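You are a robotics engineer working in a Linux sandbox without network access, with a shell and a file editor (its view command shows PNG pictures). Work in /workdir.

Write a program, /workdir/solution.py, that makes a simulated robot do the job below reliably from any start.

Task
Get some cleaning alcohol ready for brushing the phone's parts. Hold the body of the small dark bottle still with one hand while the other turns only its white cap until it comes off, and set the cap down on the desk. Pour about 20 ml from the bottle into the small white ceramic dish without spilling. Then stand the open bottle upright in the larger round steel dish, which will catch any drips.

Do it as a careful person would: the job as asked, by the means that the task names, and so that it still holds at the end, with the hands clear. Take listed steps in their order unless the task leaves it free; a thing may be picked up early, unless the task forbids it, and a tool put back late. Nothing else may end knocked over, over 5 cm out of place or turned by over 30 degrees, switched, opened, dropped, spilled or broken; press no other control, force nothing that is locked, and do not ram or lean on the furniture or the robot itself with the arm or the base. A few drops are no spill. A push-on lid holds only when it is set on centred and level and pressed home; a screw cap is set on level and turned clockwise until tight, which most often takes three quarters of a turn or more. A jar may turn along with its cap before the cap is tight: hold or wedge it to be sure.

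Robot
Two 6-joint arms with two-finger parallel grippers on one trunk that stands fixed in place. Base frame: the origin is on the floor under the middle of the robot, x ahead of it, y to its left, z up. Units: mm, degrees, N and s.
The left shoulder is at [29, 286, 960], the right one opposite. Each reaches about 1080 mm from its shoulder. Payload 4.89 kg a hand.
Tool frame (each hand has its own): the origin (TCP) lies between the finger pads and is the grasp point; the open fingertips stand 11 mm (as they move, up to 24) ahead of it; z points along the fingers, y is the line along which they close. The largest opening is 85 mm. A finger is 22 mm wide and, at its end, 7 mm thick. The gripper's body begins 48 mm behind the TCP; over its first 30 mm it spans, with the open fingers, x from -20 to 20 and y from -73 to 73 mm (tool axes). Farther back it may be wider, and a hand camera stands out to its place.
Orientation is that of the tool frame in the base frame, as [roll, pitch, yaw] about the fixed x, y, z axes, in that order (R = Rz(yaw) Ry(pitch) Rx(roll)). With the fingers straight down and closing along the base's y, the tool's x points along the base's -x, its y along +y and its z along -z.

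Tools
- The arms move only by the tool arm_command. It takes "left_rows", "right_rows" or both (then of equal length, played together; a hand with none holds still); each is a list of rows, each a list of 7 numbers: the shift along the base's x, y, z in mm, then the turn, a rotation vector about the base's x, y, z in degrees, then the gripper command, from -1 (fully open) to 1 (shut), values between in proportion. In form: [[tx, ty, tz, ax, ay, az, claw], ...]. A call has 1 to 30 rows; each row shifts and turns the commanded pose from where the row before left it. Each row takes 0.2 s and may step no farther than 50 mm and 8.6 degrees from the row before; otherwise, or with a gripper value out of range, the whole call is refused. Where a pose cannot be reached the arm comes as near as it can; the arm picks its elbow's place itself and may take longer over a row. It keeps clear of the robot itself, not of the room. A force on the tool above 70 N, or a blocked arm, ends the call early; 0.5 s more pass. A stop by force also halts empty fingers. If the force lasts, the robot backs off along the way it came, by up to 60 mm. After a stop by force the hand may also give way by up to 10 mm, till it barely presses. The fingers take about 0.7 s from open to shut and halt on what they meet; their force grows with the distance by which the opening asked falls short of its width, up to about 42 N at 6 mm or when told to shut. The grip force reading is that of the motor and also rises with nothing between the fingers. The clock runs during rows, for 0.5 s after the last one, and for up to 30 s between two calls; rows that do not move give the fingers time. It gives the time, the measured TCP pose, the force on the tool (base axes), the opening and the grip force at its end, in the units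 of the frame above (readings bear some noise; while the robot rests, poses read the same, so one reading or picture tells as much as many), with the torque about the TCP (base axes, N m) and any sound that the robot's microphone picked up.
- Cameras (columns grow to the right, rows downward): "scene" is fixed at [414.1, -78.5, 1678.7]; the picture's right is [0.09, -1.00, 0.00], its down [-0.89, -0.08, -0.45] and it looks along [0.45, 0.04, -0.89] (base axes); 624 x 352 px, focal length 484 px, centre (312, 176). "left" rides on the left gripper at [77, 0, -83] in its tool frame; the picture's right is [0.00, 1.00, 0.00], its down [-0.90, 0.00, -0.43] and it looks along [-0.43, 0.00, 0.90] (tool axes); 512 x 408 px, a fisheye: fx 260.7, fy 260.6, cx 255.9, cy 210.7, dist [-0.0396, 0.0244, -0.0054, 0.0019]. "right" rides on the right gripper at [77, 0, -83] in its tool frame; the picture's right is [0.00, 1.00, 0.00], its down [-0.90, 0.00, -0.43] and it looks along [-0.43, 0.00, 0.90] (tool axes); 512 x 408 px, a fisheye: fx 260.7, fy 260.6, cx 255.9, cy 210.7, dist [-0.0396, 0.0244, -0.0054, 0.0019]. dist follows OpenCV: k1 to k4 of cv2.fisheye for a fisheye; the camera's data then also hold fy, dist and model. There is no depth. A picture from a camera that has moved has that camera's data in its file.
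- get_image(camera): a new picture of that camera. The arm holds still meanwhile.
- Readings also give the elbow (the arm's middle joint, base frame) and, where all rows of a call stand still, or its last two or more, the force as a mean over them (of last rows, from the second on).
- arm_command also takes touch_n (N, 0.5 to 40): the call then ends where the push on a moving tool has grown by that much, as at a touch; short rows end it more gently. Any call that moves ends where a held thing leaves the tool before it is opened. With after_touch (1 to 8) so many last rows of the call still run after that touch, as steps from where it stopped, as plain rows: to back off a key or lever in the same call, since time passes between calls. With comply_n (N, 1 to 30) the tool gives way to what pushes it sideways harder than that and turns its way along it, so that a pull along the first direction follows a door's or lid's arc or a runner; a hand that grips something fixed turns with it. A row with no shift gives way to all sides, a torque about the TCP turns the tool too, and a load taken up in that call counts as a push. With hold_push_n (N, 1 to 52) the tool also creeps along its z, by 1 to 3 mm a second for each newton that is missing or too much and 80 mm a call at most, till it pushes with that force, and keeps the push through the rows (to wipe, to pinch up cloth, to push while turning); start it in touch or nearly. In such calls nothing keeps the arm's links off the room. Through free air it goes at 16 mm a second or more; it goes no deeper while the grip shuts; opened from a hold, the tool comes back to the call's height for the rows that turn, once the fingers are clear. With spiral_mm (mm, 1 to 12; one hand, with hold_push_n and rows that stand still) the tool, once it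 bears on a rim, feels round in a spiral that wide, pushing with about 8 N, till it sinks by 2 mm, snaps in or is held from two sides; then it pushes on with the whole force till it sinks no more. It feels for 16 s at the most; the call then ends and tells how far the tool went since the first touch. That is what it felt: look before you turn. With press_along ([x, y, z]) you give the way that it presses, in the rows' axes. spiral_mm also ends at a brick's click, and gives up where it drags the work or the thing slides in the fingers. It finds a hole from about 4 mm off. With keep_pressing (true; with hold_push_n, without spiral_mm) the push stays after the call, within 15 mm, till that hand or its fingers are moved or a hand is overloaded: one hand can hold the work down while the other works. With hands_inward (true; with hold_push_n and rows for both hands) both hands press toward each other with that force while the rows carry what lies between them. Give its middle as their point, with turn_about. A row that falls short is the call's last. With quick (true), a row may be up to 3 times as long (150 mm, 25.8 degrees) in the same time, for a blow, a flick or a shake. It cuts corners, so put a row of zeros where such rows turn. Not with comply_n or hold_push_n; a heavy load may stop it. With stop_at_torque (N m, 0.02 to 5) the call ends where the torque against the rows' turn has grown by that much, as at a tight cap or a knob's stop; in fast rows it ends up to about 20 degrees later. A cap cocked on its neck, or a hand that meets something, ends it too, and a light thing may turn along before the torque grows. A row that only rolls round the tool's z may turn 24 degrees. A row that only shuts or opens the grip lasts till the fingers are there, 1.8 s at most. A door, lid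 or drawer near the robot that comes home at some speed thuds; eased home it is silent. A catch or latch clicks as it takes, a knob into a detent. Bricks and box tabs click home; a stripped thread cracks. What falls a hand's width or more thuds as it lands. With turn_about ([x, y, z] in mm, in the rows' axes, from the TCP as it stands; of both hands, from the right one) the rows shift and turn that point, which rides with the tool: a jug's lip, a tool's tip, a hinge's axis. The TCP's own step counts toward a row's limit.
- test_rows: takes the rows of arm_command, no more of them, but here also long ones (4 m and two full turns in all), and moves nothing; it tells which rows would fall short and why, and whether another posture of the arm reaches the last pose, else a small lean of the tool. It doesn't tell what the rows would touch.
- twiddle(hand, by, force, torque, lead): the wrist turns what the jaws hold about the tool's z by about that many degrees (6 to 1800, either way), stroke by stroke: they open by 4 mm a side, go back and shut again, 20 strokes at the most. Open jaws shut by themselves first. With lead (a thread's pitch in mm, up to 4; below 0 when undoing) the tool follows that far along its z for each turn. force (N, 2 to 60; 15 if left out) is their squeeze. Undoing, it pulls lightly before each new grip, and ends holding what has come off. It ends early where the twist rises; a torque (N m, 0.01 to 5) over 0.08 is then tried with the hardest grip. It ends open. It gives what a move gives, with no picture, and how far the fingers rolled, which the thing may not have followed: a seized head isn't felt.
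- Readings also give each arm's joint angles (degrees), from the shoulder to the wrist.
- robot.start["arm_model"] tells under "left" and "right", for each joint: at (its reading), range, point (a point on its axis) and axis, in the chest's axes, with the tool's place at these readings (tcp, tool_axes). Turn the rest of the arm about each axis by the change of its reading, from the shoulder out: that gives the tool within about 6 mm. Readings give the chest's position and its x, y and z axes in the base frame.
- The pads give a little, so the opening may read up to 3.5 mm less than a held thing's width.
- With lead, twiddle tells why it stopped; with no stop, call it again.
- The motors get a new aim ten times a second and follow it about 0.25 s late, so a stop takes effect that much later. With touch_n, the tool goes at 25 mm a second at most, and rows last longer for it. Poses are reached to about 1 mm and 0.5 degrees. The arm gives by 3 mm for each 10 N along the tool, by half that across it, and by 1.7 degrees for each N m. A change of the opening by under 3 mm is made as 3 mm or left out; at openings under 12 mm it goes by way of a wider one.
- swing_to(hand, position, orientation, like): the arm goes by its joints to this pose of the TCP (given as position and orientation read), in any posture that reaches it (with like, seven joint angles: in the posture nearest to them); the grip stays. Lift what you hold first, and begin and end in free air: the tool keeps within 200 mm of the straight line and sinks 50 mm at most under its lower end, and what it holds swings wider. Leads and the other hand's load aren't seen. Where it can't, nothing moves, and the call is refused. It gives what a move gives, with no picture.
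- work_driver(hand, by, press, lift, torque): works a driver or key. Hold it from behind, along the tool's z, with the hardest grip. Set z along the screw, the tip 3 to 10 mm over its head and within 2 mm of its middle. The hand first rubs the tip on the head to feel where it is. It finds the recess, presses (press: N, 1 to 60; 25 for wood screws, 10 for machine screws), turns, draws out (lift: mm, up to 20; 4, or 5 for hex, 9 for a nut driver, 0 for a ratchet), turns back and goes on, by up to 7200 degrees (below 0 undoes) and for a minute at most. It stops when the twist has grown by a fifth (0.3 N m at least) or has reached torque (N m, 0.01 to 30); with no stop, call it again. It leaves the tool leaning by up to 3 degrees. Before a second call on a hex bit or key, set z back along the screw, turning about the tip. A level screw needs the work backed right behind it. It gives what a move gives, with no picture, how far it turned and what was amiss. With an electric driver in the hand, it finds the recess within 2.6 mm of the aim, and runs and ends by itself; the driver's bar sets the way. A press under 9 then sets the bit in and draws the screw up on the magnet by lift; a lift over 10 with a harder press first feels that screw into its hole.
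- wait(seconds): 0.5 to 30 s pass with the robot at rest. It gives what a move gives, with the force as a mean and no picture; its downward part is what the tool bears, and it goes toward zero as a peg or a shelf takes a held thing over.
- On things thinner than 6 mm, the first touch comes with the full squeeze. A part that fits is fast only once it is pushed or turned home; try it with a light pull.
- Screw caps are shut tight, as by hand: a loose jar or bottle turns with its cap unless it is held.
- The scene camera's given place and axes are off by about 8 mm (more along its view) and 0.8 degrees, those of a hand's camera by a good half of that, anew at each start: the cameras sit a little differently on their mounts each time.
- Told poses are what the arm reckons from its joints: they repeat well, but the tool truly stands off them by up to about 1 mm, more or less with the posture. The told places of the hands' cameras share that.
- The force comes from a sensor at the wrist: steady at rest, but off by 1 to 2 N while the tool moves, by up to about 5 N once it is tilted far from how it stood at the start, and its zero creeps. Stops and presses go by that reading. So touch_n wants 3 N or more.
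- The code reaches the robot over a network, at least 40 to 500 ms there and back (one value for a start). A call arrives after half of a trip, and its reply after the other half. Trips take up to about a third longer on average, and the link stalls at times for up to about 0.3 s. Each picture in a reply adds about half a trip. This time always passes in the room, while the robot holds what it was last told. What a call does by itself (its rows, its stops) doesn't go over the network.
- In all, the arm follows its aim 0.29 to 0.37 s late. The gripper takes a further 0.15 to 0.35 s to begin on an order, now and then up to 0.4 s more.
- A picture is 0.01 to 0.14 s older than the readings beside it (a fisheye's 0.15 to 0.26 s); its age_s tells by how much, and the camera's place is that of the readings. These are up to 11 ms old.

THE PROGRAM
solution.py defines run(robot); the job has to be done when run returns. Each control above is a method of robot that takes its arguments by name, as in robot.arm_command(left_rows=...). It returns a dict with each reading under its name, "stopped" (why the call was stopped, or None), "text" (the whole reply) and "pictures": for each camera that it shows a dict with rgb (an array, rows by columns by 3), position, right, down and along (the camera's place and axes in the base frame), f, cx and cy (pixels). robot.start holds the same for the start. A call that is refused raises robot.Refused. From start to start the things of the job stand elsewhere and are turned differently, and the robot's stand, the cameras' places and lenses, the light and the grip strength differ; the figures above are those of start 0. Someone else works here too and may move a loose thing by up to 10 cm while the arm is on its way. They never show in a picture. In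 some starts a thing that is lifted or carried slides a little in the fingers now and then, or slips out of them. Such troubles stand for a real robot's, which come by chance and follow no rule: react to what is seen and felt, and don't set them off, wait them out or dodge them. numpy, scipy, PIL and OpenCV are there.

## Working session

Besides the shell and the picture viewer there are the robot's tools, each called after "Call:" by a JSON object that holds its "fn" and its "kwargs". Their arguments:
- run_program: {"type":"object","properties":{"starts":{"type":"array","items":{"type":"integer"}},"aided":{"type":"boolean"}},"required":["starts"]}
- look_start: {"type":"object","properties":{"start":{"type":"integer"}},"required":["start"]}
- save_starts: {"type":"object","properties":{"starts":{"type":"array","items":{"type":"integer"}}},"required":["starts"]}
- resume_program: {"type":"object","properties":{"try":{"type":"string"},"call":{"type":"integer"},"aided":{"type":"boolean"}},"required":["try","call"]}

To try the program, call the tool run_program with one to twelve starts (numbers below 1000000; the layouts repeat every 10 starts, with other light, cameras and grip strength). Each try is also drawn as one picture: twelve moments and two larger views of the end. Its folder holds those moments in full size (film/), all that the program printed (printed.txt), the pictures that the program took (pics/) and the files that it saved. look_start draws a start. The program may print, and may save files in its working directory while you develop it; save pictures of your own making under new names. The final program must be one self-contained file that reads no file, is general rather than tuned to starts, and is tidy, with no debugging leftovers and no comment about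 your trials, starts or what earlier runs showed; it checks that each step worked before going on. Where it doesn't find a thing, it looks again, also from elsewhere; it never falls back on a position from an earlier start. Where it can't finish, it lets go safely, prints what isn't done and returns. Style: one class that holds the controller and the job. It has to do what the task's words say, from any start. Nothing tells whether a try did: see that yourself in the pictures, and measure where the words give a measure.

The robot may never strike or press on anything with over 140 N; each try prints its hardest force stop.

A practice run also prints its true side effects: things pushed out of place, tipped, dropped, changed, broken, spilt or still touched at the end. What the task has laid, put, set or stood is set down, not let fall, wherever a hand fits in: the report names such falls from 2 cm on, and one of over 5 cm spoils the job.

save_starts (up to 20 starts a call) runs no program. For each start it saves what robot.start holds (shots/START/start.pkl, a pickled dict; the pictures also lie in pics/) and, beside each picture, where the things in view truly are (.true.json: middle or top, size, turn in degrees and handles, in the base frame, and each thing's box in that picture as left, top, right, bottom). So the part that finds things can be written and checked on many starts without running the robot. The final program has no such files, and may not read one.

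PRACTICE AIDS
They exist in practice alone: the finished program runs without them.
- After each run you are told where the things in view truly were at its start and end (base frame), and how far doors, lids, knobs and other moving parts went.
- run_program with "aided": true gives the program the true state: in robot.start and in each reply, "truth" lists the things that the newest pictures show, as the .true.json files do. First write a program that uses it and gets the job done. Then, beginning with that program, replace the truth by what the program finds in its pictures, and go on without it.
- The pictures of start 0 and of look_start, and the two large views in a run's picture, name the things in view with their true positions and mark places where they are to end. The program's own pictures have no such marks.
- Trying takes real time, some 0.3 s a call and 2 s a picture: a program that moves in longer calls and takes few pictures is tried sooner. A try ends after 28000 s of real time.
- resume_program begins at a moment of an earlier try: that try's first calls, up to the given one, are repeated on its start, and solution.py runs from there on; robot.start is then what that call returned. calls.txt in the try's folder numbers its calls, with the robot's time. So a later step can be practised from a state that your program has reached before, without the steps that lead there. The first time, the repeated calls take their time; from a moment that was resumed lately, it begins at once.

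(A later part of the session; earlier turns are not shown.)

View /workdir/m.png

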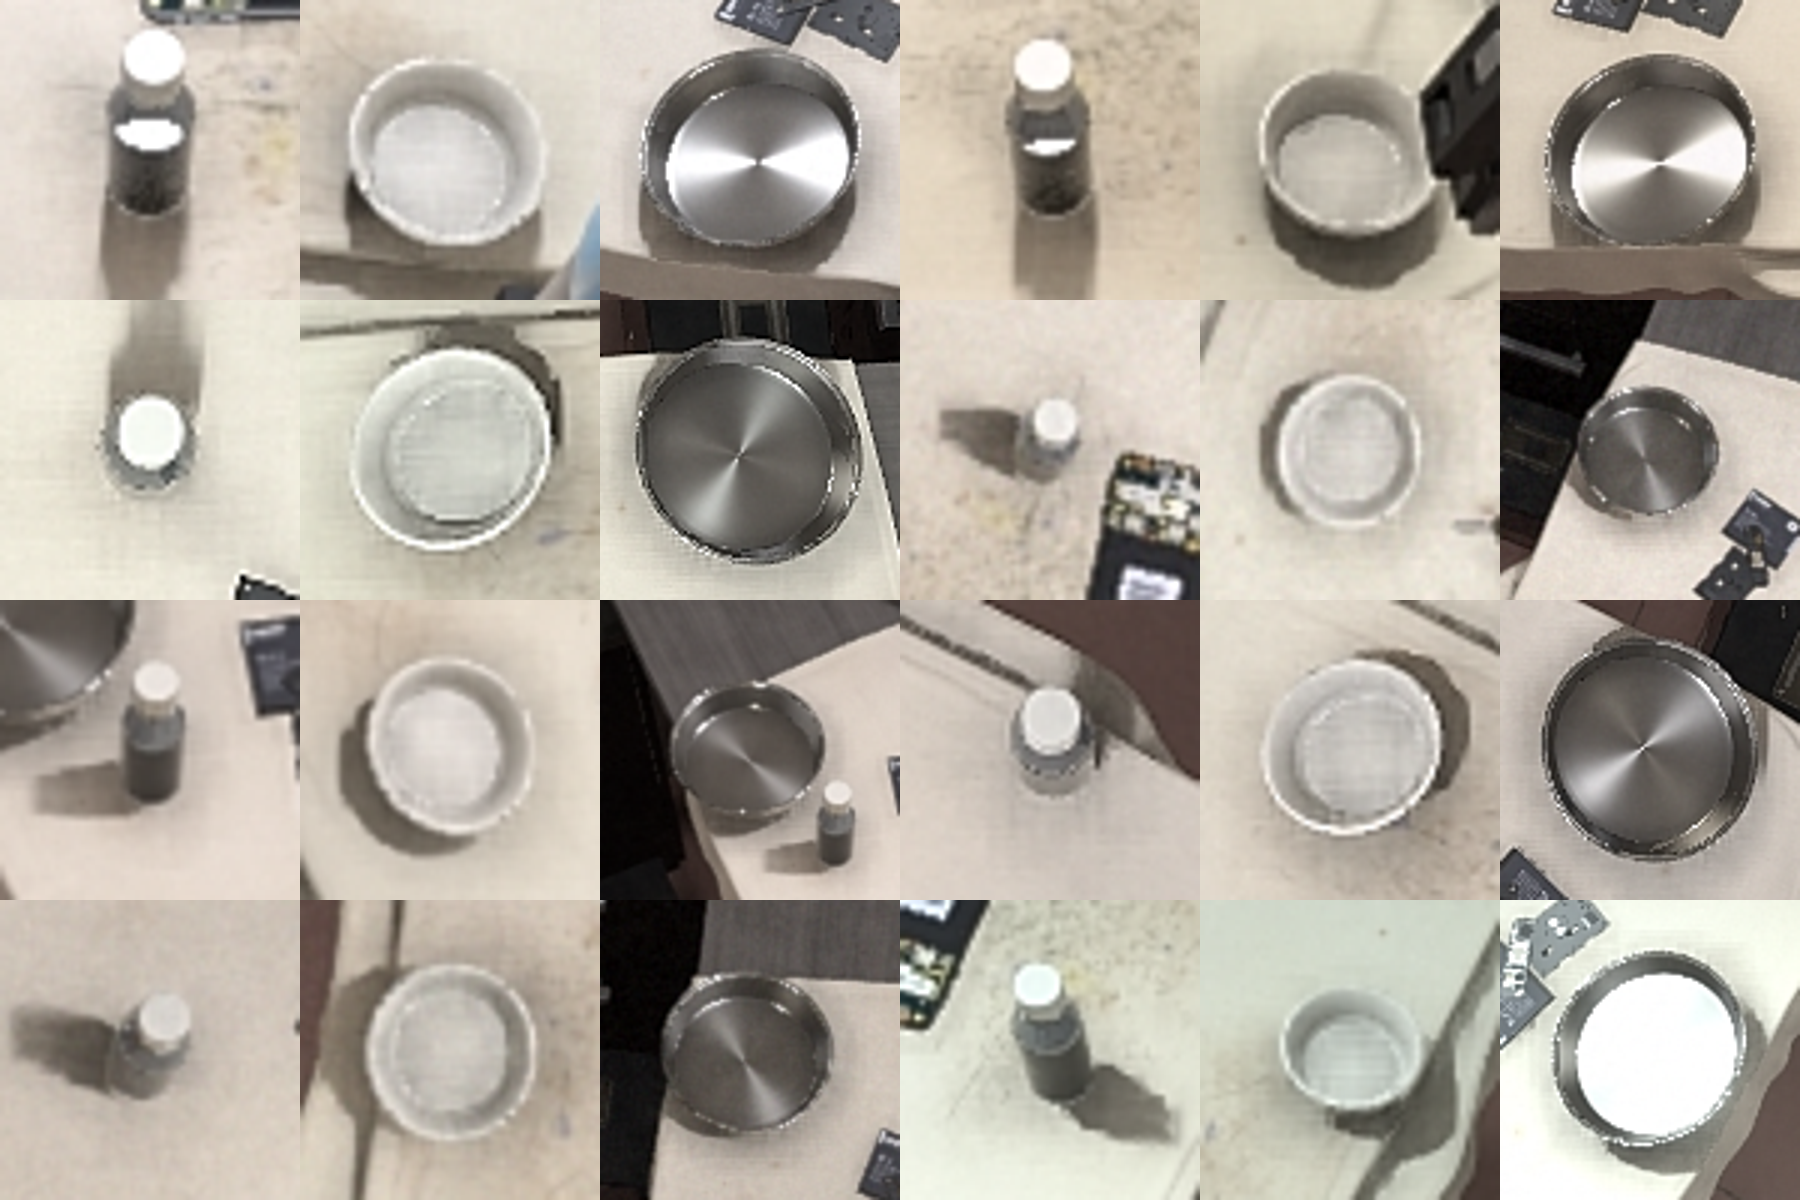

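```bash
mkdir -p /workdir/dev; cd /workdir/dev; cat > kin.py <<'E'
import numpy as np, pickle
from scipy.spatial.transform import Rotation as Rot
from scipy.optimize import least_squares
S=pickle.load(open('/workdir/shots/0/start.pkl','rb'))
def fk(hand,q,pts=False):
    m=S['arm_model'][hand]; R=np.eye(3); t=np.zeros(3); P=[]
    for i in range(7):
        a=np.array(m['axis'][i],float); p=np.array(m['point'][i],float)
        P.append(R@p+t+[0,0,960])
        if not a.any(): continue
        r=Rot.from_rotvec(a/np.linalg.norm(a)*np.radians(q[i]-m['at'][i])).as_matrix()
        t=R@(p-r@p)+t; R=R@r
    out=R@np.array(m['tcp'])+t+[0,0,960], R@np.array(m['tool_axes']).T
    return (out+(np.array(P),)) if pts else out
def ik(hand,p,R,q0):
    rng=np.array(S['arm_model'][hand]['range'],float); rng[2]=[-1e-3,1e-3]
    def f(q):
        a,b=fk(hand,q); return np.r_[a-p,200*Rot.from_matrix(b@R.T).as_rotvec()]
    r=least_squares(f,np.clip(q0,rng[:,0]+1e-4,rng[:,1]-1e-4),bounds=(rng[:,0],rng[:,1]))
    return r.x,np.linalg.norm(r.fun)
def side(yaw,pitch):
    y,p=np.radians([yaw,pitch]); z=np.array([np.cos(y)*np.cos(p),np.sin(y)*np.cos(p),-np.sin(p)])
    x=np.array([np.cos(y)*np.sin(p),np.sin(y)*np.sin(p),np.cos(p)]); return np.c_[x,np.cross(z,x),z]
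if __name__=='__main__':
    np.set_printoptions(precision=0,suppress=True,linewidth=150)
    rs=np.random.RandomState(0)
    for hand,p,R in [('right',[800,0,812],side(20,10)),('right',[600,-250,1000],side(10,40)),('left',[790,30,862],side(0,90)),('left',[790,30,862],side(180,90))]:
        seen=[]
        rng=np.array(S['arm_model'][hand]['range'],float)
        for k in range(40):
            q,e=ik(hand,np.array(p),R,rs.uniform(rng[:,0],rng[:,1]))
            if e<2 and not any(np.abs(q-s).max()<3 for s in seen):
                seen.append(q); print(hand,p,q,fk(hand,q,True)[2][3:].ravel())
E
python3 kin.py
```

```text
right [800, 0, 812] [ 21.  52.   0.  81.  33. -91.   0.] [ 371. -295. 1222.  637. -194.  953.  592.  -75.  953.  668.  -48.  837.]
right [600, -250, 1000] [  1.   6.   0. 134. 190.  83. 174.] [ 105. -413. 1383.  354. -410. 1080.  353. -283. 1080.  493. -269. 1091.]
right [600, -250, 1000] [  1.   8.   0. 104. -18. -83.  -6.] [ 121. -412. 1381.  484. -408. 1232.  482. -281. 1232.  493. -269. 1091.]
left [790, 30, 862] [  19.   53.    0.   53.  106.   90. -161.] [ 380.  304. 1214.  736.  182. 1104.  695.   62. 1104.  790.   30. 1004.]
left [790, 30, 862] [ 19.  53.   0.  53. 106.  90.  19.] [ 380.  304. 1214.  736.  182. 1104.  695.   62. 1104.  790.   30. 1004.]
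```

```bash
cd /workdir/dev; cat > base.py <<'E'
import numpy as np, pickle, json
from scipy.spatial.transform import Rotation as Rot
np.set_printoptions(precision=1,suppress=True,linewidth=160)
def side(yaw,pitch):
    y,p=np.radians([yaw,pitch]); z=np.array([np.cos(y)*np.cos(p),np.sin(y)*np.cos(p),-np.sin(p)])
    x=np.array([np.cos(y)*np.sin(p),np.sin(y)*np.sin(p),np.cos(p)]); return np.c_[x,np.cross(z,x),z]
class B:
    def __init__(s,robot):
        s.r=robot; s.s=dict(robot.start); s.claw={h:1-2*min(robot.start[h+'_opening'],85)/85 for h in('left','right')}; s.n=0; s.truth={}; s.up(robot.start)
    def up(s,r):
        s.s.update(r)
        for t in r.get('truth') or []: s.truth[t['name']]=t
        return r
    def pose(s,h): return np.array(s.s[h+'_position'],float),Rot.from_euler('xyz',s.s[h+'_orientation'],degrees=True).as_matrix()
    def say(s,tag,h):
        print(tag,'t',s.s['time'],h,s.s[h+'_position'],s.s[h+'_orientation'],'F',s.s[h+'_force'],'T',s.s[h+'_wrist_torque'],'o',s.s[h+'_opening'],s.s[h+'_grip_force'],'q',s.s[h+'_joint angles'],s.s['stopped'])
    def move(s,h,p=None,R=None,step=30,turn=7,**k):
        p0,R0=s.pose(h); p=p0 if p is None else np.array(p,float); R=R0 if R is None else R
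        d=p-p0; w=Rot.from_matrix(R@R0.T).as_rotvec(degrees=True)
        n=int(max(1,np.ceil(np.linalg.norm(d)/step),np.ceil(np.linalg.norm(w)/turn)))
        rows=[[*(d/n),*(w/n),s.claw[h]]]*n
        for i in range(0,n,30):
            r=s.up(s.r.arm_command(**{h+'_rows':rows[i:i+30]},**k))
            if r['stopped']: print('STOP',r['stopped']); break
        return r
    def grip(s,h,mm):
        s.claw[h]=1-2*mm/85
        return s.up(s.r.arm_command(**{h+'_rows':[[0]*6+[s.claw[h]]]*3}))
    def swing(s,h,p,R,like):
        return s.up(s.r.swing_to(hand=h,position=list(map(float,p)),orientation=Rot.from_matrix(R).as_euler('xyz',degrees=True).tolist(),like=like))
    def pic(s,c,tag=''):
        r=s.up(s.r.get_image(camera=c)); s.n+=1
        pickle.dump({k:v for k,v in r.items()},open(f'p{s.n:02d}_{c}_{tag}.pkl','wb'))
        return r['pictures'][c]
E
cat > e1.py <<'E'
def run(robot):
    b=B(robot)
    print(robot.start['truth'])
    for c in ('scene',): b.pic(c)
    P=np.array(b.truth['alcohol bottle']['centre']); P[2]=810
    R=side(25,10)
    r=b.swing('right',P-200*R[:,2]+[0,0,130],side(25,30),[10,20,0,100,0,-90,0]); print(r['text']); print(r.keys())
    b.pic('right','far')
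    r=b.move('right',P-110*R[:,2],R); print(r['text'], r['pictures'].keys())
    b.pic('right','pre')
    b.move('right',P,R,step=15); b.say('at','right')
    b.pic('right','at')
    b.grip('right',0); b.say('grip','right')
    b.pic('right','held')
    L=side(150,90)
    b.move('left',[P[0],P[1]+100,1000],L); b.say('L','left')
    b.pic('left','far')
    b.move('left',[P[0],P[1],930],L); b.grip('left',45); b.pic('left','above')
    b.move('left',[P[0],P[1],864],L,step=10); b.say('L','left'); b.pic('left','at'); b.pic('right','capat'); b.pic('scene')
    b.grip('left',20); b.say('L','left'); b.say('R','right'); b.pic('right','capgrip')
    print(b.truth)
E
cat base.py e1.py > ../solution.py
```

```text
(no output)
```

Call:
{"fn": "run_program", "kwargs": {"starts": [5], "aided": true}}

```text
start 5: the program ran to its end; ended at 28 s after 20 calls; force stops 0; side effects: alcohol bottle is still touched; alcohol bottle/cap is still touched; picture: runs/002_start5/film.png
truly, at the start (base frame, mm): alcohol bottle middle [820.0, 22.0, 806.0], turned -78.0 degrees; small wash dish middle [751.0, -277.0, 765.0], turned 71.0 degrees; steel parts dish middle [776.0, 228.0, 771.0], turned 84.0 degrees; metal spudger middle [931.0, -330.0, 754.0], turned -158.0 degrees; curved tweezers middle [921.0, -380.0, 758.0], turned 138.0 degrees; blue double brush middle [938.0, -303.0, 759.0], turned -63.0 degrees; curved tweezers leg middle [930.0, -379.0, 756.0], turned to -0.0 degrees (shut 0.0, open 6.0); opened phone middle [912.0, -157.0, 753.0], turned -82.0 degrees; bottle cap middle [820.0, 22.0, 857.0], turned -78.0 degrees; precision screwdriver middle [994.0, -243.0, 757.0], turned -144.0 degrees; charger switch middle [925.0, -549.0, 770.0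], slid to 0.0 (shut 0.0, open 14.0)
truly, at the end (base frame, mm): alcohol bottle middle [820.0, 23.0, 807.0], turned -78.0 degrees; small wash dish middle [751.0, -277.0, 765.0], turned 71.0 degrees; steel parts dish middle [776.0, 228.0, 771.0], turned 84.0 degrees; bottle cap middle [820.0, 23.0, 858.0], turned -78.0 degrees; black board cover middle [904.0, 80.0, 752.0], turned 159.0 degrees; speaker module middle [921.0, 116.0, 757.0], turned 26.0 degrees; long volume key middle [869.0, -115.0, 754.0], slid to -0.0 (shut 0.0, open 1.0); phone power key middle [871.0, -130.0, 754.0], slid to -0.0 (shut 0.0, open 1.0); old phone battery middle [920.0, 150.0, 753.0], turned -16.0 degrees; opened phone middle [912.0, -157.0, 753.0], turned -82.0 degrees; white back cover middle [1018.0, -54.0, 754.0], turned 136.0 degrees; precision screwdriver middle [994.0, -243.0, 757.0], turned -144.0 degrees; screwdriver swivel middle [1050.0, -202.0, 758.0], turned to 0.0 degrees (shut 0.0, open 360.0); blue wiping cloth middle [1126.0, -116.0, 770.0], its own corners [[1103.0, -50.0, 751.0], [1066.0, -147.0, 751.0], [1155.0, -183.0, 782.0], [1189.0, -87.0, 782.0]], 94% lying open; blue double brush middle [938.0, -303.0, 759.0], turned -63.0 degrees; metal spudger middle [931.0, -330.0, 754.0], turned -158.0 degrees
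truly, parts that move: curved tweezers leg turns from 0 (shut) to 6 (open) degrees: -0 at the start, -0 to -0 on the way, -0 at the end; charger switch slides from 0 (shut) to 14 (open) mm: 0 at the start, 0 to 0 on the way, 0 at the end; screwdriver swivel turns from 0 (shut) to 360 (open) degrees: 0 at the start, 0 to 0 on the way, 0 at the end; long volume key slides from 0 (shut) to 1 (open) mm: -0 at the start, -0 to -0 on the way, -0 at the end; phone power key slides from 0 (shut) to 1 (open) mm: -0 at the start, -0 to -0 on the way, -0 at the end
'name': 'bottle cap', 'centre': [820.0, 23.0, 858.0], 'size': [24.0, 24.0, 18.0], 'yaw': -78.0, 'tilt': 0, 'foot_top_z': [848.0, 867.0]}, 'precision screwdriver': {'name': 'precision screwdriver', 'centre': [994.0, -243.0, 757.0], 'size': [128.0, 14.0, 14.0], 'yaw': -144.0, 'tilt': 1, 'foot_top_z': [749.0, 765.0]}, 'charger switch': {'name': 'charger switch', 'centre': [925.0, -549.0, 770.0], 'handles': [[925.0, -549.0, 772.0]], 'moves': 'slides', 'axis': [0.01, -1.0, 0.0], 'now': 0.0, 'shut_open': [0.0, 14.0]}, 'black board cover': {'name': 'black board cover', 'centre': [904.0, 80.0, 752.0], 'size': [48.0, 70.0, 4.0], 'yaw': 159.0, 'tilt': 0, 'foot_top_z': [750.0, 754.0]}, 'speaker module': {'name': 'speaker module', 'centre': [921.0, 116.0, 757.0], 'size': [19.0, 69.0, 3.0], 'yaw': 26.0, 'tilt': 177, 'foot_top_z': [753.0, 761.0]}, 'old phone battery': {'name': 'old phone battery', 'centre': [920.0, 150.0, 753.0], 'size': [73.0, 64.0, 5.0], 'yaw': -16.0, 'tilt': 0, 'foot_top_z': [750.0, 755.0]}, 'white back cover': {'name': 'white back cover', 'centre': [1018.0, -54.0, 754.0], 'size': [146.0, 76.0, 8.0], 'yaw': 136.0, 'tilt': 180, 'foot_top_z': [750.0, 758.0]}, 'screwdriver swivel': {'name': 'screwdriver swivel', 'centre':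 [1050.0, -202.0, 758.0], 'moves': 'turns', 'axis': [-0.81, -0.59, -0.02], 'pivot': [1053.0, -201.0, 758.0], 'now': 0.0, 'shut_open': [0.0, 360.0]}, 'blue wiping cloth': {'name': 'blue wiping cloth', 'centre': [1126.0, -116.0, 770.0], 'corners': [[1189.0, -87.0, 782.0], [1103.0, -50.0, 751.0], [1066.0, -147.0, 751.0], [1155.0, -183.0, 782.0]], 'top_z': 785.0, 'own_corners': [[1103.0, -50.0, 751.0], [1066.0, -147.0, 751.0], [1155.0, -183.0, 782.0], [1189.0, -87.0, 782.0]], 'lies_open': 0.94}, 'long volume key': {'name': 'long volume key', 'centre': [869.0, -115.0, 754.0], 'handles': [[868.0, -115.0, 754.0]], 'moves': 'slides', 'axis': [0.99, 0.13, 0.0], 'now': -0.0, 'shut_open': [0.0, 1.0]}, 'big yellow screwdriver': {'name': 'big yellow screwdriver', 'centre': [1120.0, -297.0, 758.0], 'size': [166.0, 26.0, 19.0], 'yaw': -6.0, 'tilt': 2, 'foot_top_z': [746.0, 770.0]}, 'phone power key': {'name': 'phone power key', 'centre': [871.0, -130.0, 754.0], 'handles': [[870.0, -131.0, 754.0]], 'moves': 'slides', 'axis': [0.99, 0.13, 0.0], 'now': -0.0, 'shut_open': [0.0, 1.0]}, 'scrap speaker frame': {'name': 'scrap speaker frame', 'centre': [1187.0, -132.0, 766.0], 'size': [19.0, 62.0, 3.0], 'yaw': -76.0, 'tilt': 0, 'foot_top_z': [764.0, 768.0]}}
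```

```bash
cd /workdir/runs/002_start5; ls . pics film; cut -c1-700 printed.txt | head -60; cat calls.txt | cut -c1-150
cat > /workdir/dev/mont.py <<'E'
import sys,pickle,glob,cv2,numpy as np
def mont(files,out='/workdir/m.png',cols=3,scale=1.0):
    ims=[]
    for f in files:
        if f.endswith('pkl'): im=list(pickle.load(open(f,'rb'))['pictures'].values())[0]['rgb'][:,:,::-1]
        else: im=cv2.imread(f)
        c=np.zeros((408,512,3),np.uint8)
        if im.shape[1]>512: im=cv2.resize(im,(512,int(im.shape[0]*512/im.shape[1])),interpolation=cv2.INTER_AREA)
        c[:im.shape[0],:im.shape[1]]=im[:408]
        c=cv2.resize(c,None,fx=scale,fy=scale,interpolation=cv2.INTER_CUBIC if scale>1 else cv2.INTER_AREA)
        cv2.putText(c,f.split('/')[-1][:-4],(3,14),0,.5,(0,255,0),1); ims.append(c)
    while len(ims)%cols: ims.append(ims[0]*0)
    cv2.imwrite(out,np.vstack([np.hstack(ims[i:i+cols]) for i in range(0,len(ims),cols)]))
if __name__=='__main__': mont(sys.argv[3:],cols=int(sys.argv[1]),scale=float(sys.argv[2]))
E
python3 /workdir/dev/mont.py 4 0.9 p*.pkl
```

```text
.:
calls.txt
film
film.png
p01_scene_.pkl
p02_right_far.pkl
p03_right_pre.pkl
p04_right_at.pkl
p05_right_held.pkl
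p06_left_far.pkl
p07_left_above.pkl
p08_left_at.pkl
p09_right_capat.pkl
p10_scene_.pkl
p11_right_capgrip.pkl
pics
printed.txt
solution.py

film:
00_0s.png
01_0s.png
02_0s.png
03_7s.png
04_13s.png
05_13s.png
06_19s.png
07_19s.png
08_24s.png
09_25s.png
10_25s.png
11_28s.png

pics:
000_left.json
000_left.png
000_right.json
000_right.png
000_scene.json
000_scene.png
001_scene.json
001_scene.png
003_right.json
003_right.png
006_right.json
006_right.png
008_right.json
008_right.png
011_right.json
011_right.png
013_left.json
013_left.png
017_left.json
017_left.png
019_left.json
019_left.png
021_right.json
021_right.png
022_scene.json
022_scene.png
024_right.json
024_right.png
[{'name': 'alcohol bottle', 'centre': [820.0, 22.0, 806.0], 'size': [35.0, 35.0, 113.0], 'yaw': -78.0, 'tilt': 0, 'foot_top_z': [750.0, 863.0]}, {'name': 'small wash dish', 'centre': [751.0, -277.0, 765.0], 'size': [80.0, 78.0, 29.0], 'yaw': 71.0, 'tilt': 0, 'foot_top_z': [750.0, 779.0]}, {'name': 'steel parts dish', 'centre': [776.0, 228.0, 771.0], 'size': [150.0, 146.0, 42.0], 'yaw': 84.0, 'tilt': 0, 'foot_top_z': [750.0, 792.0]}, {'name': 'metal spudger', 'centre': [931.0, -330.0, 754.0], 'size': [146.0, 11.0, 6.0], 'yaw': -158.0, 'tilt': 1, 'foot_top_z': [749.0, 758.0]}, {'name': 'curved tweezers', 'centre': [921.0, -380.0, 758.0], 'size': [128.0, 6.0, 15.0], 'yaw': 138.0, 'tilt': 11, 'f
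time: 4.8
left_position: [655.8, 319.6, 1103.7]
left_orientation: [179.8, -0.1, -179.9]
left_force: [-0.8, 0.0, 0.0]
left_wrist_torque: [-0.01, -0.09, 0.0]
left_opening: 85.2
left_grip_force: 0.0
left_joint angles: [-3.2, 13.4, 0.0, 80.6, 93.9, 90.2, -3.1]
left_elbow: [158.8, 418.0, 1373.0]
right_position: [641.4, -61.1, 974.3]
right_orientation: [-180.0, -60.0, 25.0]
right_force: [-0.7, -0.3, 0.6]
right_wrist_torque: [0.14, -0.03, -0.03]
right_opening: 85.2
right_grip_force: 0.1
right_joint angles: [18.2, 21.4, 0.0, 94.9, -3.8, -84.1, -3.4]
right_elbow: [205.1, -365.0, 1355.9]
chest position: [-0.0, 0.1, 960.1]
chest axes: [[1.0, 0.0, 0.0], [0.0, 1.0, 0.0], [0.0, 0.0, 1.0]]
dict_keys(['stopped', 'text', 'time', 'left_position', 'left_orientation', 'left_force', 'left_wrist_torque', 'left_opening', 'left_grip_force', 'left_joint angles', 'left_elbow', 'right_position', 'right_orientation', 'right_force', 'right_wrist_torque', 'right_opening', 'right_grip_force', 'right_joint angles', 'right_elbow', 'chest position', 'chest axes', 'truth', 'pictures'])
time: 7.4
left_position: [655.8, 319.7, 1103.7]
left_orientation: [179.8, -0.1, -179.9]
left_force: [-0.5, 0.1, 0.1]
left_wrist_torque: [0.0, -0.07, 0.0]
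left_opening: 85.2
left_grip_force: 0.0
left_joint angles: [-3.2, 13.4, 0.0, 80.6, 93.9, 90.2, -3.1]
left_elbow: [158.8, 418.0, 1373.0]
right_position: [722.0, -24.1, 830.1]
right_orientation: [179.9, -80.1, 25.0]
right_force: [-1.0, -0.1, 1.4]
right_wrist_torque: [0.13, 0.08, -0.05]
right_opening: 85.2
right_grip_force: 0.0
right_joint angles: [19.0, 42.4, 0.0, 98.2, 40.7, -84.1, -1.0]
right_elbow: [329.0, -320.2, 1274.1]
right joints allow a turn about the tool's z of: [170.0, -170.0]
chest position: [0.1, 0.1, 960.1]
chest axes: [[1.0, 0.0, -0.0001], [0.0, 1.0, 0.0], [0.0001, 0.0, 1.0]] dict_keys([])
at t 10.4 right [819.2, 22.8, 810.0] [179.9, -80.1, 25.1] F [-1.3, 0.4, 1.2] T [0.13, 0.04, -0.14] o 85.2 0.0 q [20.2, 54.8, 0.0, 75.8, 30.6, -85.3, -0.9] None
grip t 13.2 right [819.1, 22.7, 810.0] [179.9, -80.1, 25.0] F [-1.3, 0.1, 1.6] T [0.15, 0.05, -0.09] o 33.6 43.7 q [20.2, 54.8, 0.0, 75.8, 30.7, -85.3, -0.8] None
L t 16.6 left [819.4, 121.6, 1000.0] [-179.9, -0.4, 150.2] F [-0.4, 0.3, 0.1] T [-0.05, -0.05, 0.0] o 85.2 0.0 q [12.0, 47.7, 0.0, 42.8, 90.1, 90.1, -17.8] None
L t 24.1 left [820.6, 22.2, 864.2] [179.8, 0.2, 149.8] F [0.3, 0.3, 0.6] T [-0.06, 0.04, 0.02] o 45.1 0.1 q [18.7, 58.5, 0.0, 42.7, 101.5, 90.1, -11.5] None
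L t 27.8 left [820.5, 22.0, 864.4] [179.9, 0.2, 149.9] F [-0.1, 0.1, 0.4] T [-0.07, -0.01, -0.03] o 23.2 17.0 q [18.7, 58.5, 0.0, 42.7, 101.5, 90.0, -11.4] None
R t 27.8 right [819.2, 22.7, 810.0] [179.8, -80.1, 25.3] F [-1.2, 1.0, 1.5] T [0.14, 0.03, -0.12] o 33.6 44.0 q [20.1, 54.8, 0.0, 75.8, 30.7, -85.2, -0.9] None
{'alcohol bottle': {'name': 'alcohol bottle', 'centre': [820.0, 23.0, 807.0], 'size': [35.0, 35.0, 113.0], 'yaw': -78.0, 'tilt': 0, 'foot_top_z': [750.0, 863.0]}, 'small wash dish': {'name': 'small wash dish', 'centre': [751.0, -277.0, 765.0], 'size': [80.0, 78.0, 29.0], 'yaw': 71.0, 'tilt': 0, 'foot_top_z': [750.0, 779.0]}, 'steel parts dish': {'name': 'steel parts dish', 'centre': [776.0, 228.0, 771.0], 'size': [150.0, 146.0, 42.0], 'yaw': 84.0, 'tilt': 0, 'foot_top_z': [750.0, 792.0]}, 'metal spudger': {'name': 'metal spudger', 'centre': [931.0, -330.0, 754.0], 'size': [146.0, 11.0, 6.0], 'yaw': -158.0, 'tilt': 1, 'foot_top_z': [749.0, 758.0]}, 'curved tweezers': {'name': 'curved tweezers
1 0.2 s get_image
2 4.8 s swing_to
3 5.1 s get_image
4 7.4 s arm_command
5 7.7 s get_image
6 10.4 s arm_command
7 10.7 s get_image
8 13.2 s arm_command
9 13.5 s get_image
10 16.6 s arm_command
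11 16.9 s get_image
12 19.1 s arm_command
13 21.3 s arm_command
14 21.6 s get_image
15 24.1 s arm_command
16 24.4 s get_image
17 24.8 s get_image
18 25.3 s get_image
19 27.8 s arm_command
20 28.1 s get_image
```

View /workdir/m.png

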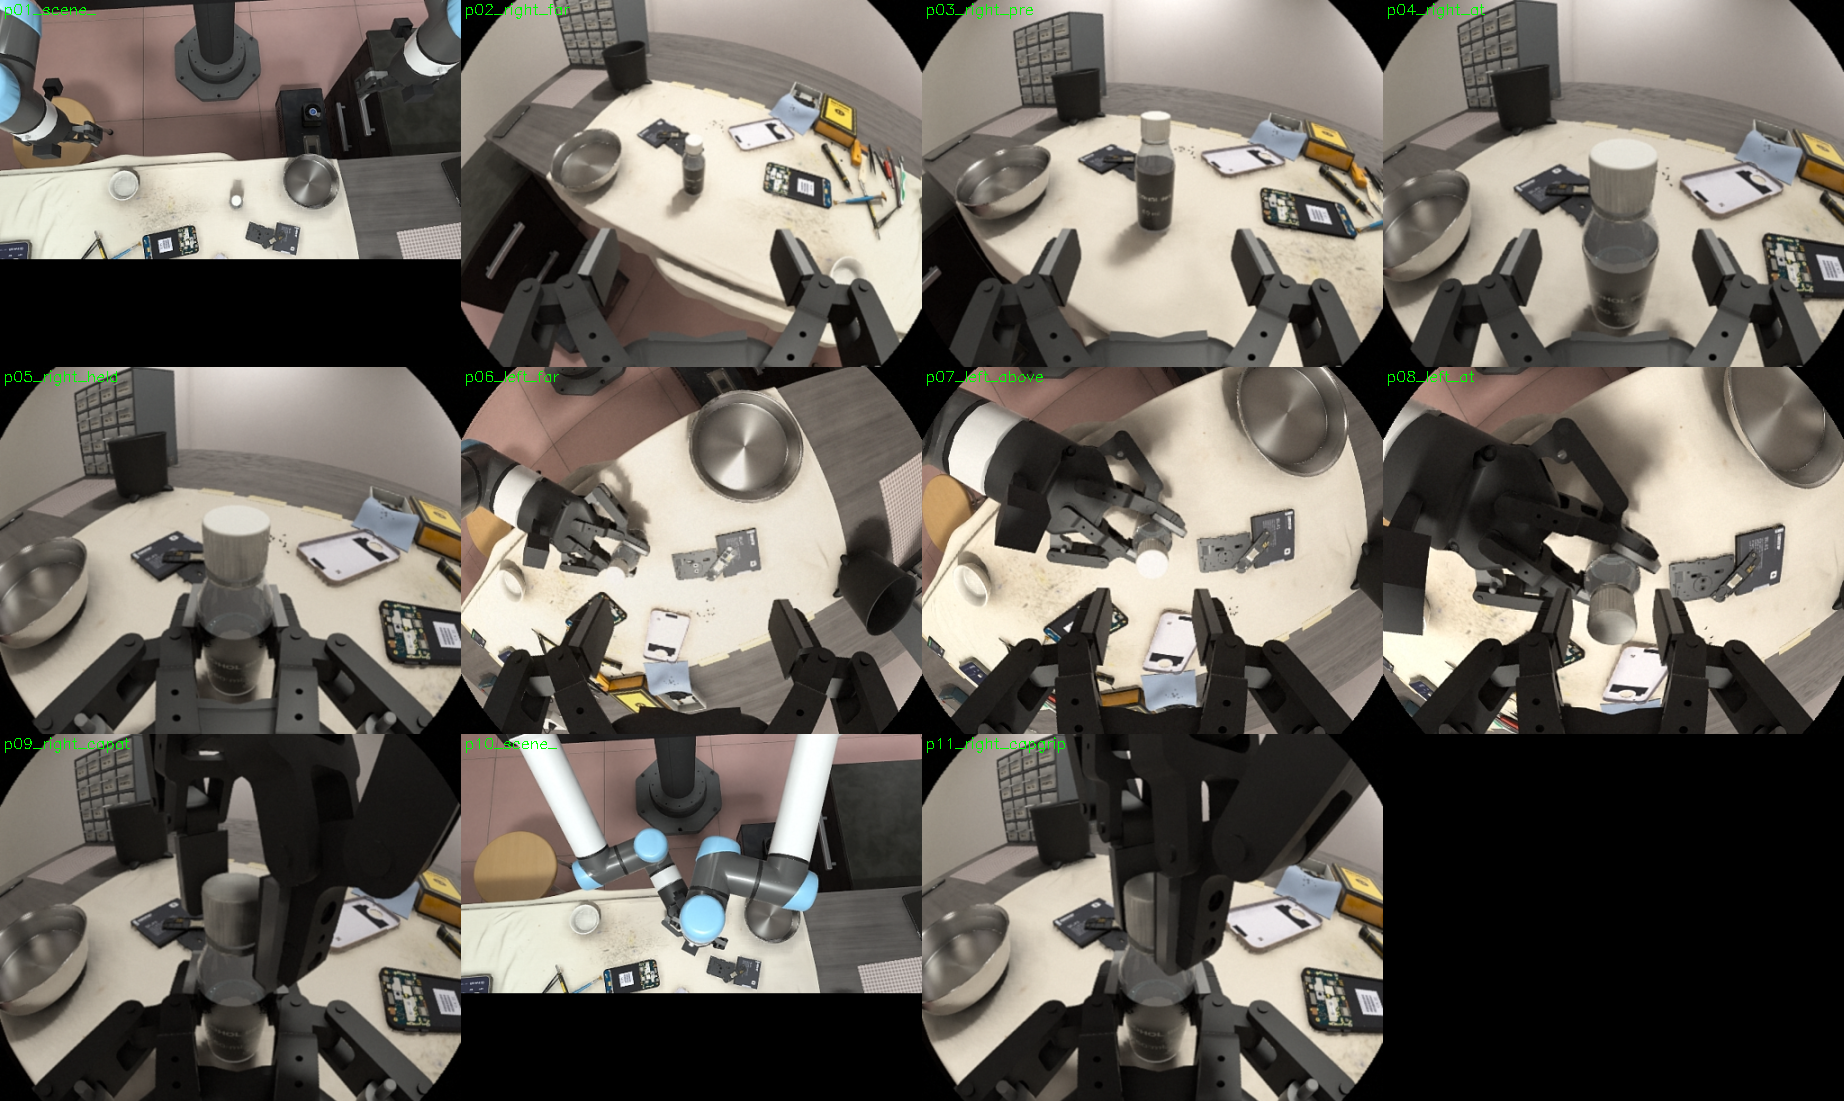

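```bash
cd /workdir/dev; cat > e2.py <<'E'
def run(robot):
    b=B(robot); b.claw['right']=1
    def tr():
        for n in('alcohol bottle','bottle cap','small wash dish'): print('   ',b.truth.get(n))
    b.grip('left',40)
    p,R=b.pose('left'); b.move('left',p+[0,0,4],R)
    for i in range(6):
        r=b.up(robot.twiddle(hand='left',by=-180,force=30,lead=-3,torque=1.0))
        print({k:v for k,v in r.items() if not k.startswith(('left_','right_','chest')) and k not in('text','truth')})
        if i==0: print(r['text'])
        b.say('L','left'); b.say('R','right'); b.pic('right',f'tw{i}'); tr()
        if b.s['left_opening']<26: break
E
cat base.py e2.py > ../solution.py
```

```text
(no output)
```

Call:
{"fn": "resume_program", "kwargs": {"try": "002_start5", "call": 20, "aided": true}}

```text
start 5: the program ran to its end; ended at 67 s after 6 calls; force stops 0; side effects: alcohol bottle is still touched; alcohol bottle/cap is still touched; picture: runs/003_start5/film.png
truly, at the start (base frame, mm): alcohol bottle middle [820.0, 22.0, 806.0], turned -78.0 degrees; small wash dish middle [751.0, -277.0, 765.0], turned 71.0 degrees; steel parts dish middle [776.0, 228.0, 771.0], turned 84.0 degrees; metal spudger middle [931.0, -330.0, 754.0], turned -158.0 degrees; curved tweezers middle [921.0, -380.0, 758.0], turned 138.0 degrees; blue double brush middle [938.0, -303.0, 759.0], turned -63.0 degrees; curved tweezers leg middle [930.0, -379.0, 756.0], turned to -0.0 degrees (shut 0.0, open 6.0); opened phone middle [912.0, -157.0, 753.0], turned -82.0 degrees; bottle cap middle [820.0, 22.0, 857.0], turned -78.0 degrees; precision screwdriver middle [994.0, -243.0, 757.0], turned -144.0 degrees; charger switch middle [925.0, -549.0, 770.0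], slid to 0.0 (shut 0.0, open 14.0)
truly, at the end (base frame, mm): alcohol bottle middle [820.0, 23.0, 808.0], turned -78.0 degrees; small wash dish middle [751.0, -277.0, 765.0], turned 71.0 degrees; steel parts dish middle [776.0, 228.0, 771.0], turned 84.0 degrees; bottle cap middle [820.0, 23.0, 867.0], turned -99.0 degrees; black board cover middle [904.0, 80.0, 752.0], turned 159.0 degrees; speaker module middle [921.0, 116.0, 757.0], turned 26.0 degrees; long volume key middle [869.0, -115.0, 754.0], slid to -0.0 (shut 0.0, open 1.0); phone power key middle [871.0, -130.0, 754.0], slid to -0.0 (shut 0.0, open 1.0); old phone battery middle [920.0, 150.0, 753.0], turned -16.0 degrees; opened phone middle [912.0, -157.0, 753.0], turned -82.0 degrees; white back cover middle [1018.0, -54.0, 754.0], turned 136.0 degrees; precision screwdriver middle [994.0, -243.0, 757.0], turned -144.0 degrees; screwdriver swivel middle [1050.0, -202.0, 758.0], turned to 0.0 degrees (shut 0.0, open 360.0); blue wiping cloth middle [1126.0, -116.0, 770.0], its own corners [[1103.0, -50.0, 751.0], [1066.0, -147.0, 751.0], [1155.0, -183.0, 782.0], [1189.0, -87.0, 782.0]], 94% lying open; blue double brush middle [938.0, -303.0, 759.0], turned -63.0 degrees; metal spudger middle [931.0, -330.0, 754.0], turned -158.0 degrees
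truly, parts that move: curved tweezers leg turns from 0 (shut) to 6 (open) degrees: -0 at the start, -0 to -0 on the way, -0 at the end; charger switch slides from 0 (shut) to 14 (open) mm: 0 at the start, 0 to 0 on the way, 0 at the end; long volume key slides from 0 (shut) to 1 (open) mm: -0 at the start, -0 to -0 on the way, -0 at the end; phone power key slides from 0 (shut) to 1 (open) mm: -0 at the start, -0 to -0 on the way, -0 at the end; screwdriver swivel turns from 0 (shut) to 360 (open) degrees: 0 at the start, 0 to 0 on the way, 0 at the end
t_position: [819.2, 22.3, 870.2]
left_orientation: [-180.0, 0.4, 150.0]
left_force: [-0.2, 0.0, 0.0]
left_mean force: [-0.06, 0.09, 0.53]
left_wrist_torque: [-0.04, -0.01, 0.0]
left_opening: 34.8
left_grip_force: 0.0
left_joint angles: [18.6, 57.9, 0.0, 43.0, 101.3, 89.9, -11.4]
left_elbow: [398.9, 298.1, 1186.0]
right_position: [819.1, 22.7, 811.6]
right_orientation: [179.8, -80.1, 25.1]
right_force: [-0.7, 0.1, 0.6]
right_mean force: [-0.92, -0.04, 0.15]
right_wrist_torque: [0.14, 0.02, -0.06]
right_opening: 33.6
right_grip_force: 43.4
right_joint angles: [20.2, 54.6, 0.0, 75.8, 30.5, -85.3, -0.9]
right_elbow: [382.9, -293.9, 1205.7]
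chest position: [-0.0, 0.1, 960.1]
chest axes: [[1.0, 0.0, 0.0], [0.0, 1.0, 0.0], [0.0, 0.0, 1.0]]
fingers rolled: -180.0
strokes: 3
L t 56.6 left [819.2, 22.3, 870.2] [-180.0, 0.4, 150.0] F [-0.2, 0.0, 0.0] T [-0.04, -0.01, 0.0] o 34.8 0.0 q [18.6, 57.9, 0.0, 43.0, 101.3, 89.9, -11.4] None
R t 56.6 right [819.1, 22.7, 811.6] [179.8, -80.1, 25.1] F [-0.7, 0.1, 0.6] T [0.14, 0.02, -0.06] o 33.6 43.4 q [20.2, 54.6, 0.0, 75.8, 30.5, -85.3, -0.9] None
    {'name': 'alcohol bottle', 'centre': [820.0, 23.0, 808.0], 'size': [35.0, 35.0, 113.0], 'yaw': -78.0, 'tilt': 0, 'foot_top_z': [752.0, 865.0]}
    {'name': 'bottle cap', 'centre': [820.0, 23.0, 861.0], 'size': [24.0, 24.0, 18.0], 'yaw': 101.0, 'tilt': 0, 'foot_top_z': [852.0, 870.0]}
    {'name': 'small wash dish', 'centre': [751.0, -277.0, 765.0], 'size': [80.0, 78.0, 29.0], 'yaw': 71.0, 'tilt': 0, 'foot_top_z': [750.0, 779.0]}
{'stopped': 'it has come off its thread and is still held', 'time': 66.8, 'fingers rolled': -160.0, 'strokes': 2, 'pictures': {}}
L t 66.8 left [819.0, 22.3, 875.8] [-179.8, -0.2, -50.1] F [0.3, -0.4, -0.6] T [0.05, 0.04, 0.0] o 23.2 44.0 q [18.7, 57.7, 0.0, 42.4, 100.4, 90.1, 148.6] it has come off its thread and is still held
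R t 66.8 right [819.1, 22.7, 811.6] [179.8, -80.1, 25.1] F [-1.0, 0.1, 0.8] T [0.12, 0.04, -0.09] o 33.6 43.3 q [20.2, 54.6, 0.0, 75.8, 30.5, -85.3, -0.9] it has come off its thread and is still held
    {'name': 'alcohol bottle', 'centre': [820.0, 23.0, 808.0], 'size': [35.0, 35.0, 113.0], 'yaw': -78.0, 'tilt': 0, 'foot_top_z': [752.0, 865.0]}
    {'name': 'bottle cap', 'centre': [820.0, 23.0, 867.0], 'size': [24.0, 24.0, 18.0], 'yaw': -99.0, 'tilt': 1, 'foot_top_z': [858.0, 876.0]}
    {'name': 'small wash dish', 'centre': [751.0, -277.0, 765.0], 'size': [80.0, 78.0, 29.0], 'yaw': 71.0, 'tilt': 0, 'foot_top_z': [750.0, 779.0]}
```

View /workdir/runs/003_start5/film.png

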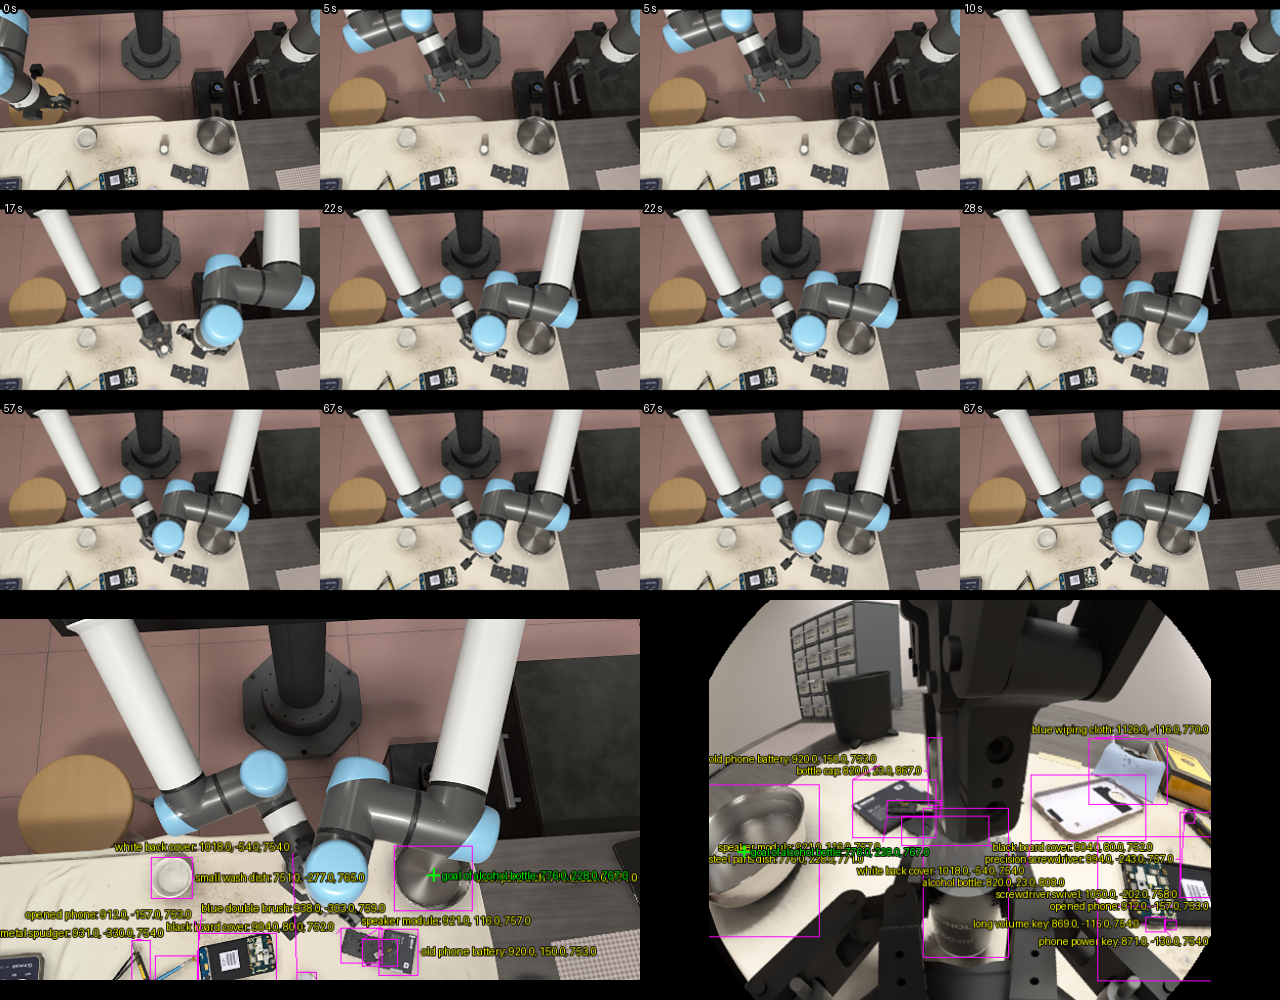

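```bash
cd /workdir/runs/003_start5; cat calls.txt | tail -8
```

```text
19 27.8 s arm_command
20 28.1 s get_image
21 30.2 s arm_command
22 31.4 s arm_command
23 56.6 s twiddle
24 56.9 s get_image
25 66.8 s twiddle
26 67.0 s get_image
```

```bash
cd /workdir/dev; cat > e3.py <<'E'
def run(robot):
    b=B(robot); b.claw['right']=1; b.claw['left']=1
    def tr():
        for n in('alcohol bottle','bottle cap','small wash dish'): print('   ',b.truth.get(n))
    def weigh(tag):
        r=b.up(robot.wait(seconds=20)); print('W',tag,r['time'],r['right_mean force'],r['right_wrist_torque'])
    p,R=b.pose('left'); b.move('left',p+[0,0,60],R); b.pic('right','open')
    b.move('left',[760,110,940],side(150,90)); b.pic('right','open2')
    pr,R0=b.pose('right'); foot=np.array([820,23,752.]); 
    b.move('right',[740,-200,pr[2]+15],R0,step=20)
    b.move('left',[760,90,790],step=30); b.move('left',[760,90,760],step=5,touch_n=4); b.say('L','left')
    b.grip('left',45); b.move('left',[760,90,900]); b.pic('left','cap'); tr(); b.grip('left',85)
    b.move('left',[700,-10,900],side(-80,45)@np.diag([-1,-1,1])); b.say('L','left'); b.pic('left','side')
    b.move('right',[740,-200,900],R0,step=20); b.pic('left','side2');b.pic('right','up'); tr()
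    weigh('a'); weigh('b')
    D=np.array([751,-277,779.]); Lh=865-811.6
    hd=np.radians(25-35); k=np.array([np.cos(hd),np.sin(hd),0])
    hd=np.radians(25+35); k=np.array([np.cos(hd),np.sin(hd),0])
    d=np.cross(k,[0,0,1]); print('dir',d)
    def at(th):
        Q=Rot.from_rotvec(k*np.radians(th)).as_matrix()
        lip=D-d*12+[0,0,max(22,15+113*np.cos(np.radians(th))-5)]
        return lip-Q@(np.array([0,0,Lh])+d*9),Q@R0
    for th in (30,50,60,66,70,73,76,78,80,82):
        p,R=at(th); b.move('right',p,R,step=15,turn=4 if th<65 else 1); b.say(f'th{th}','right')
        if th>=60:
            b.pic('right',f'{th}a'); robot.wait(seconds=3); b.pic('left',f'{th}'); tr()
    for th in (70,50,30):
        p,R=at(th); b.move('right',p,R,step=15,turn=4)
    b.move('right',[740,-200,900],R0,step=20); weigh('c'); weigh('d'); b.pic('left','side3');b.pic('right','up'); b.pic('scene'); tr()
E
cat base.py e3.py > ../solution.py
```

```text
(no output)
```

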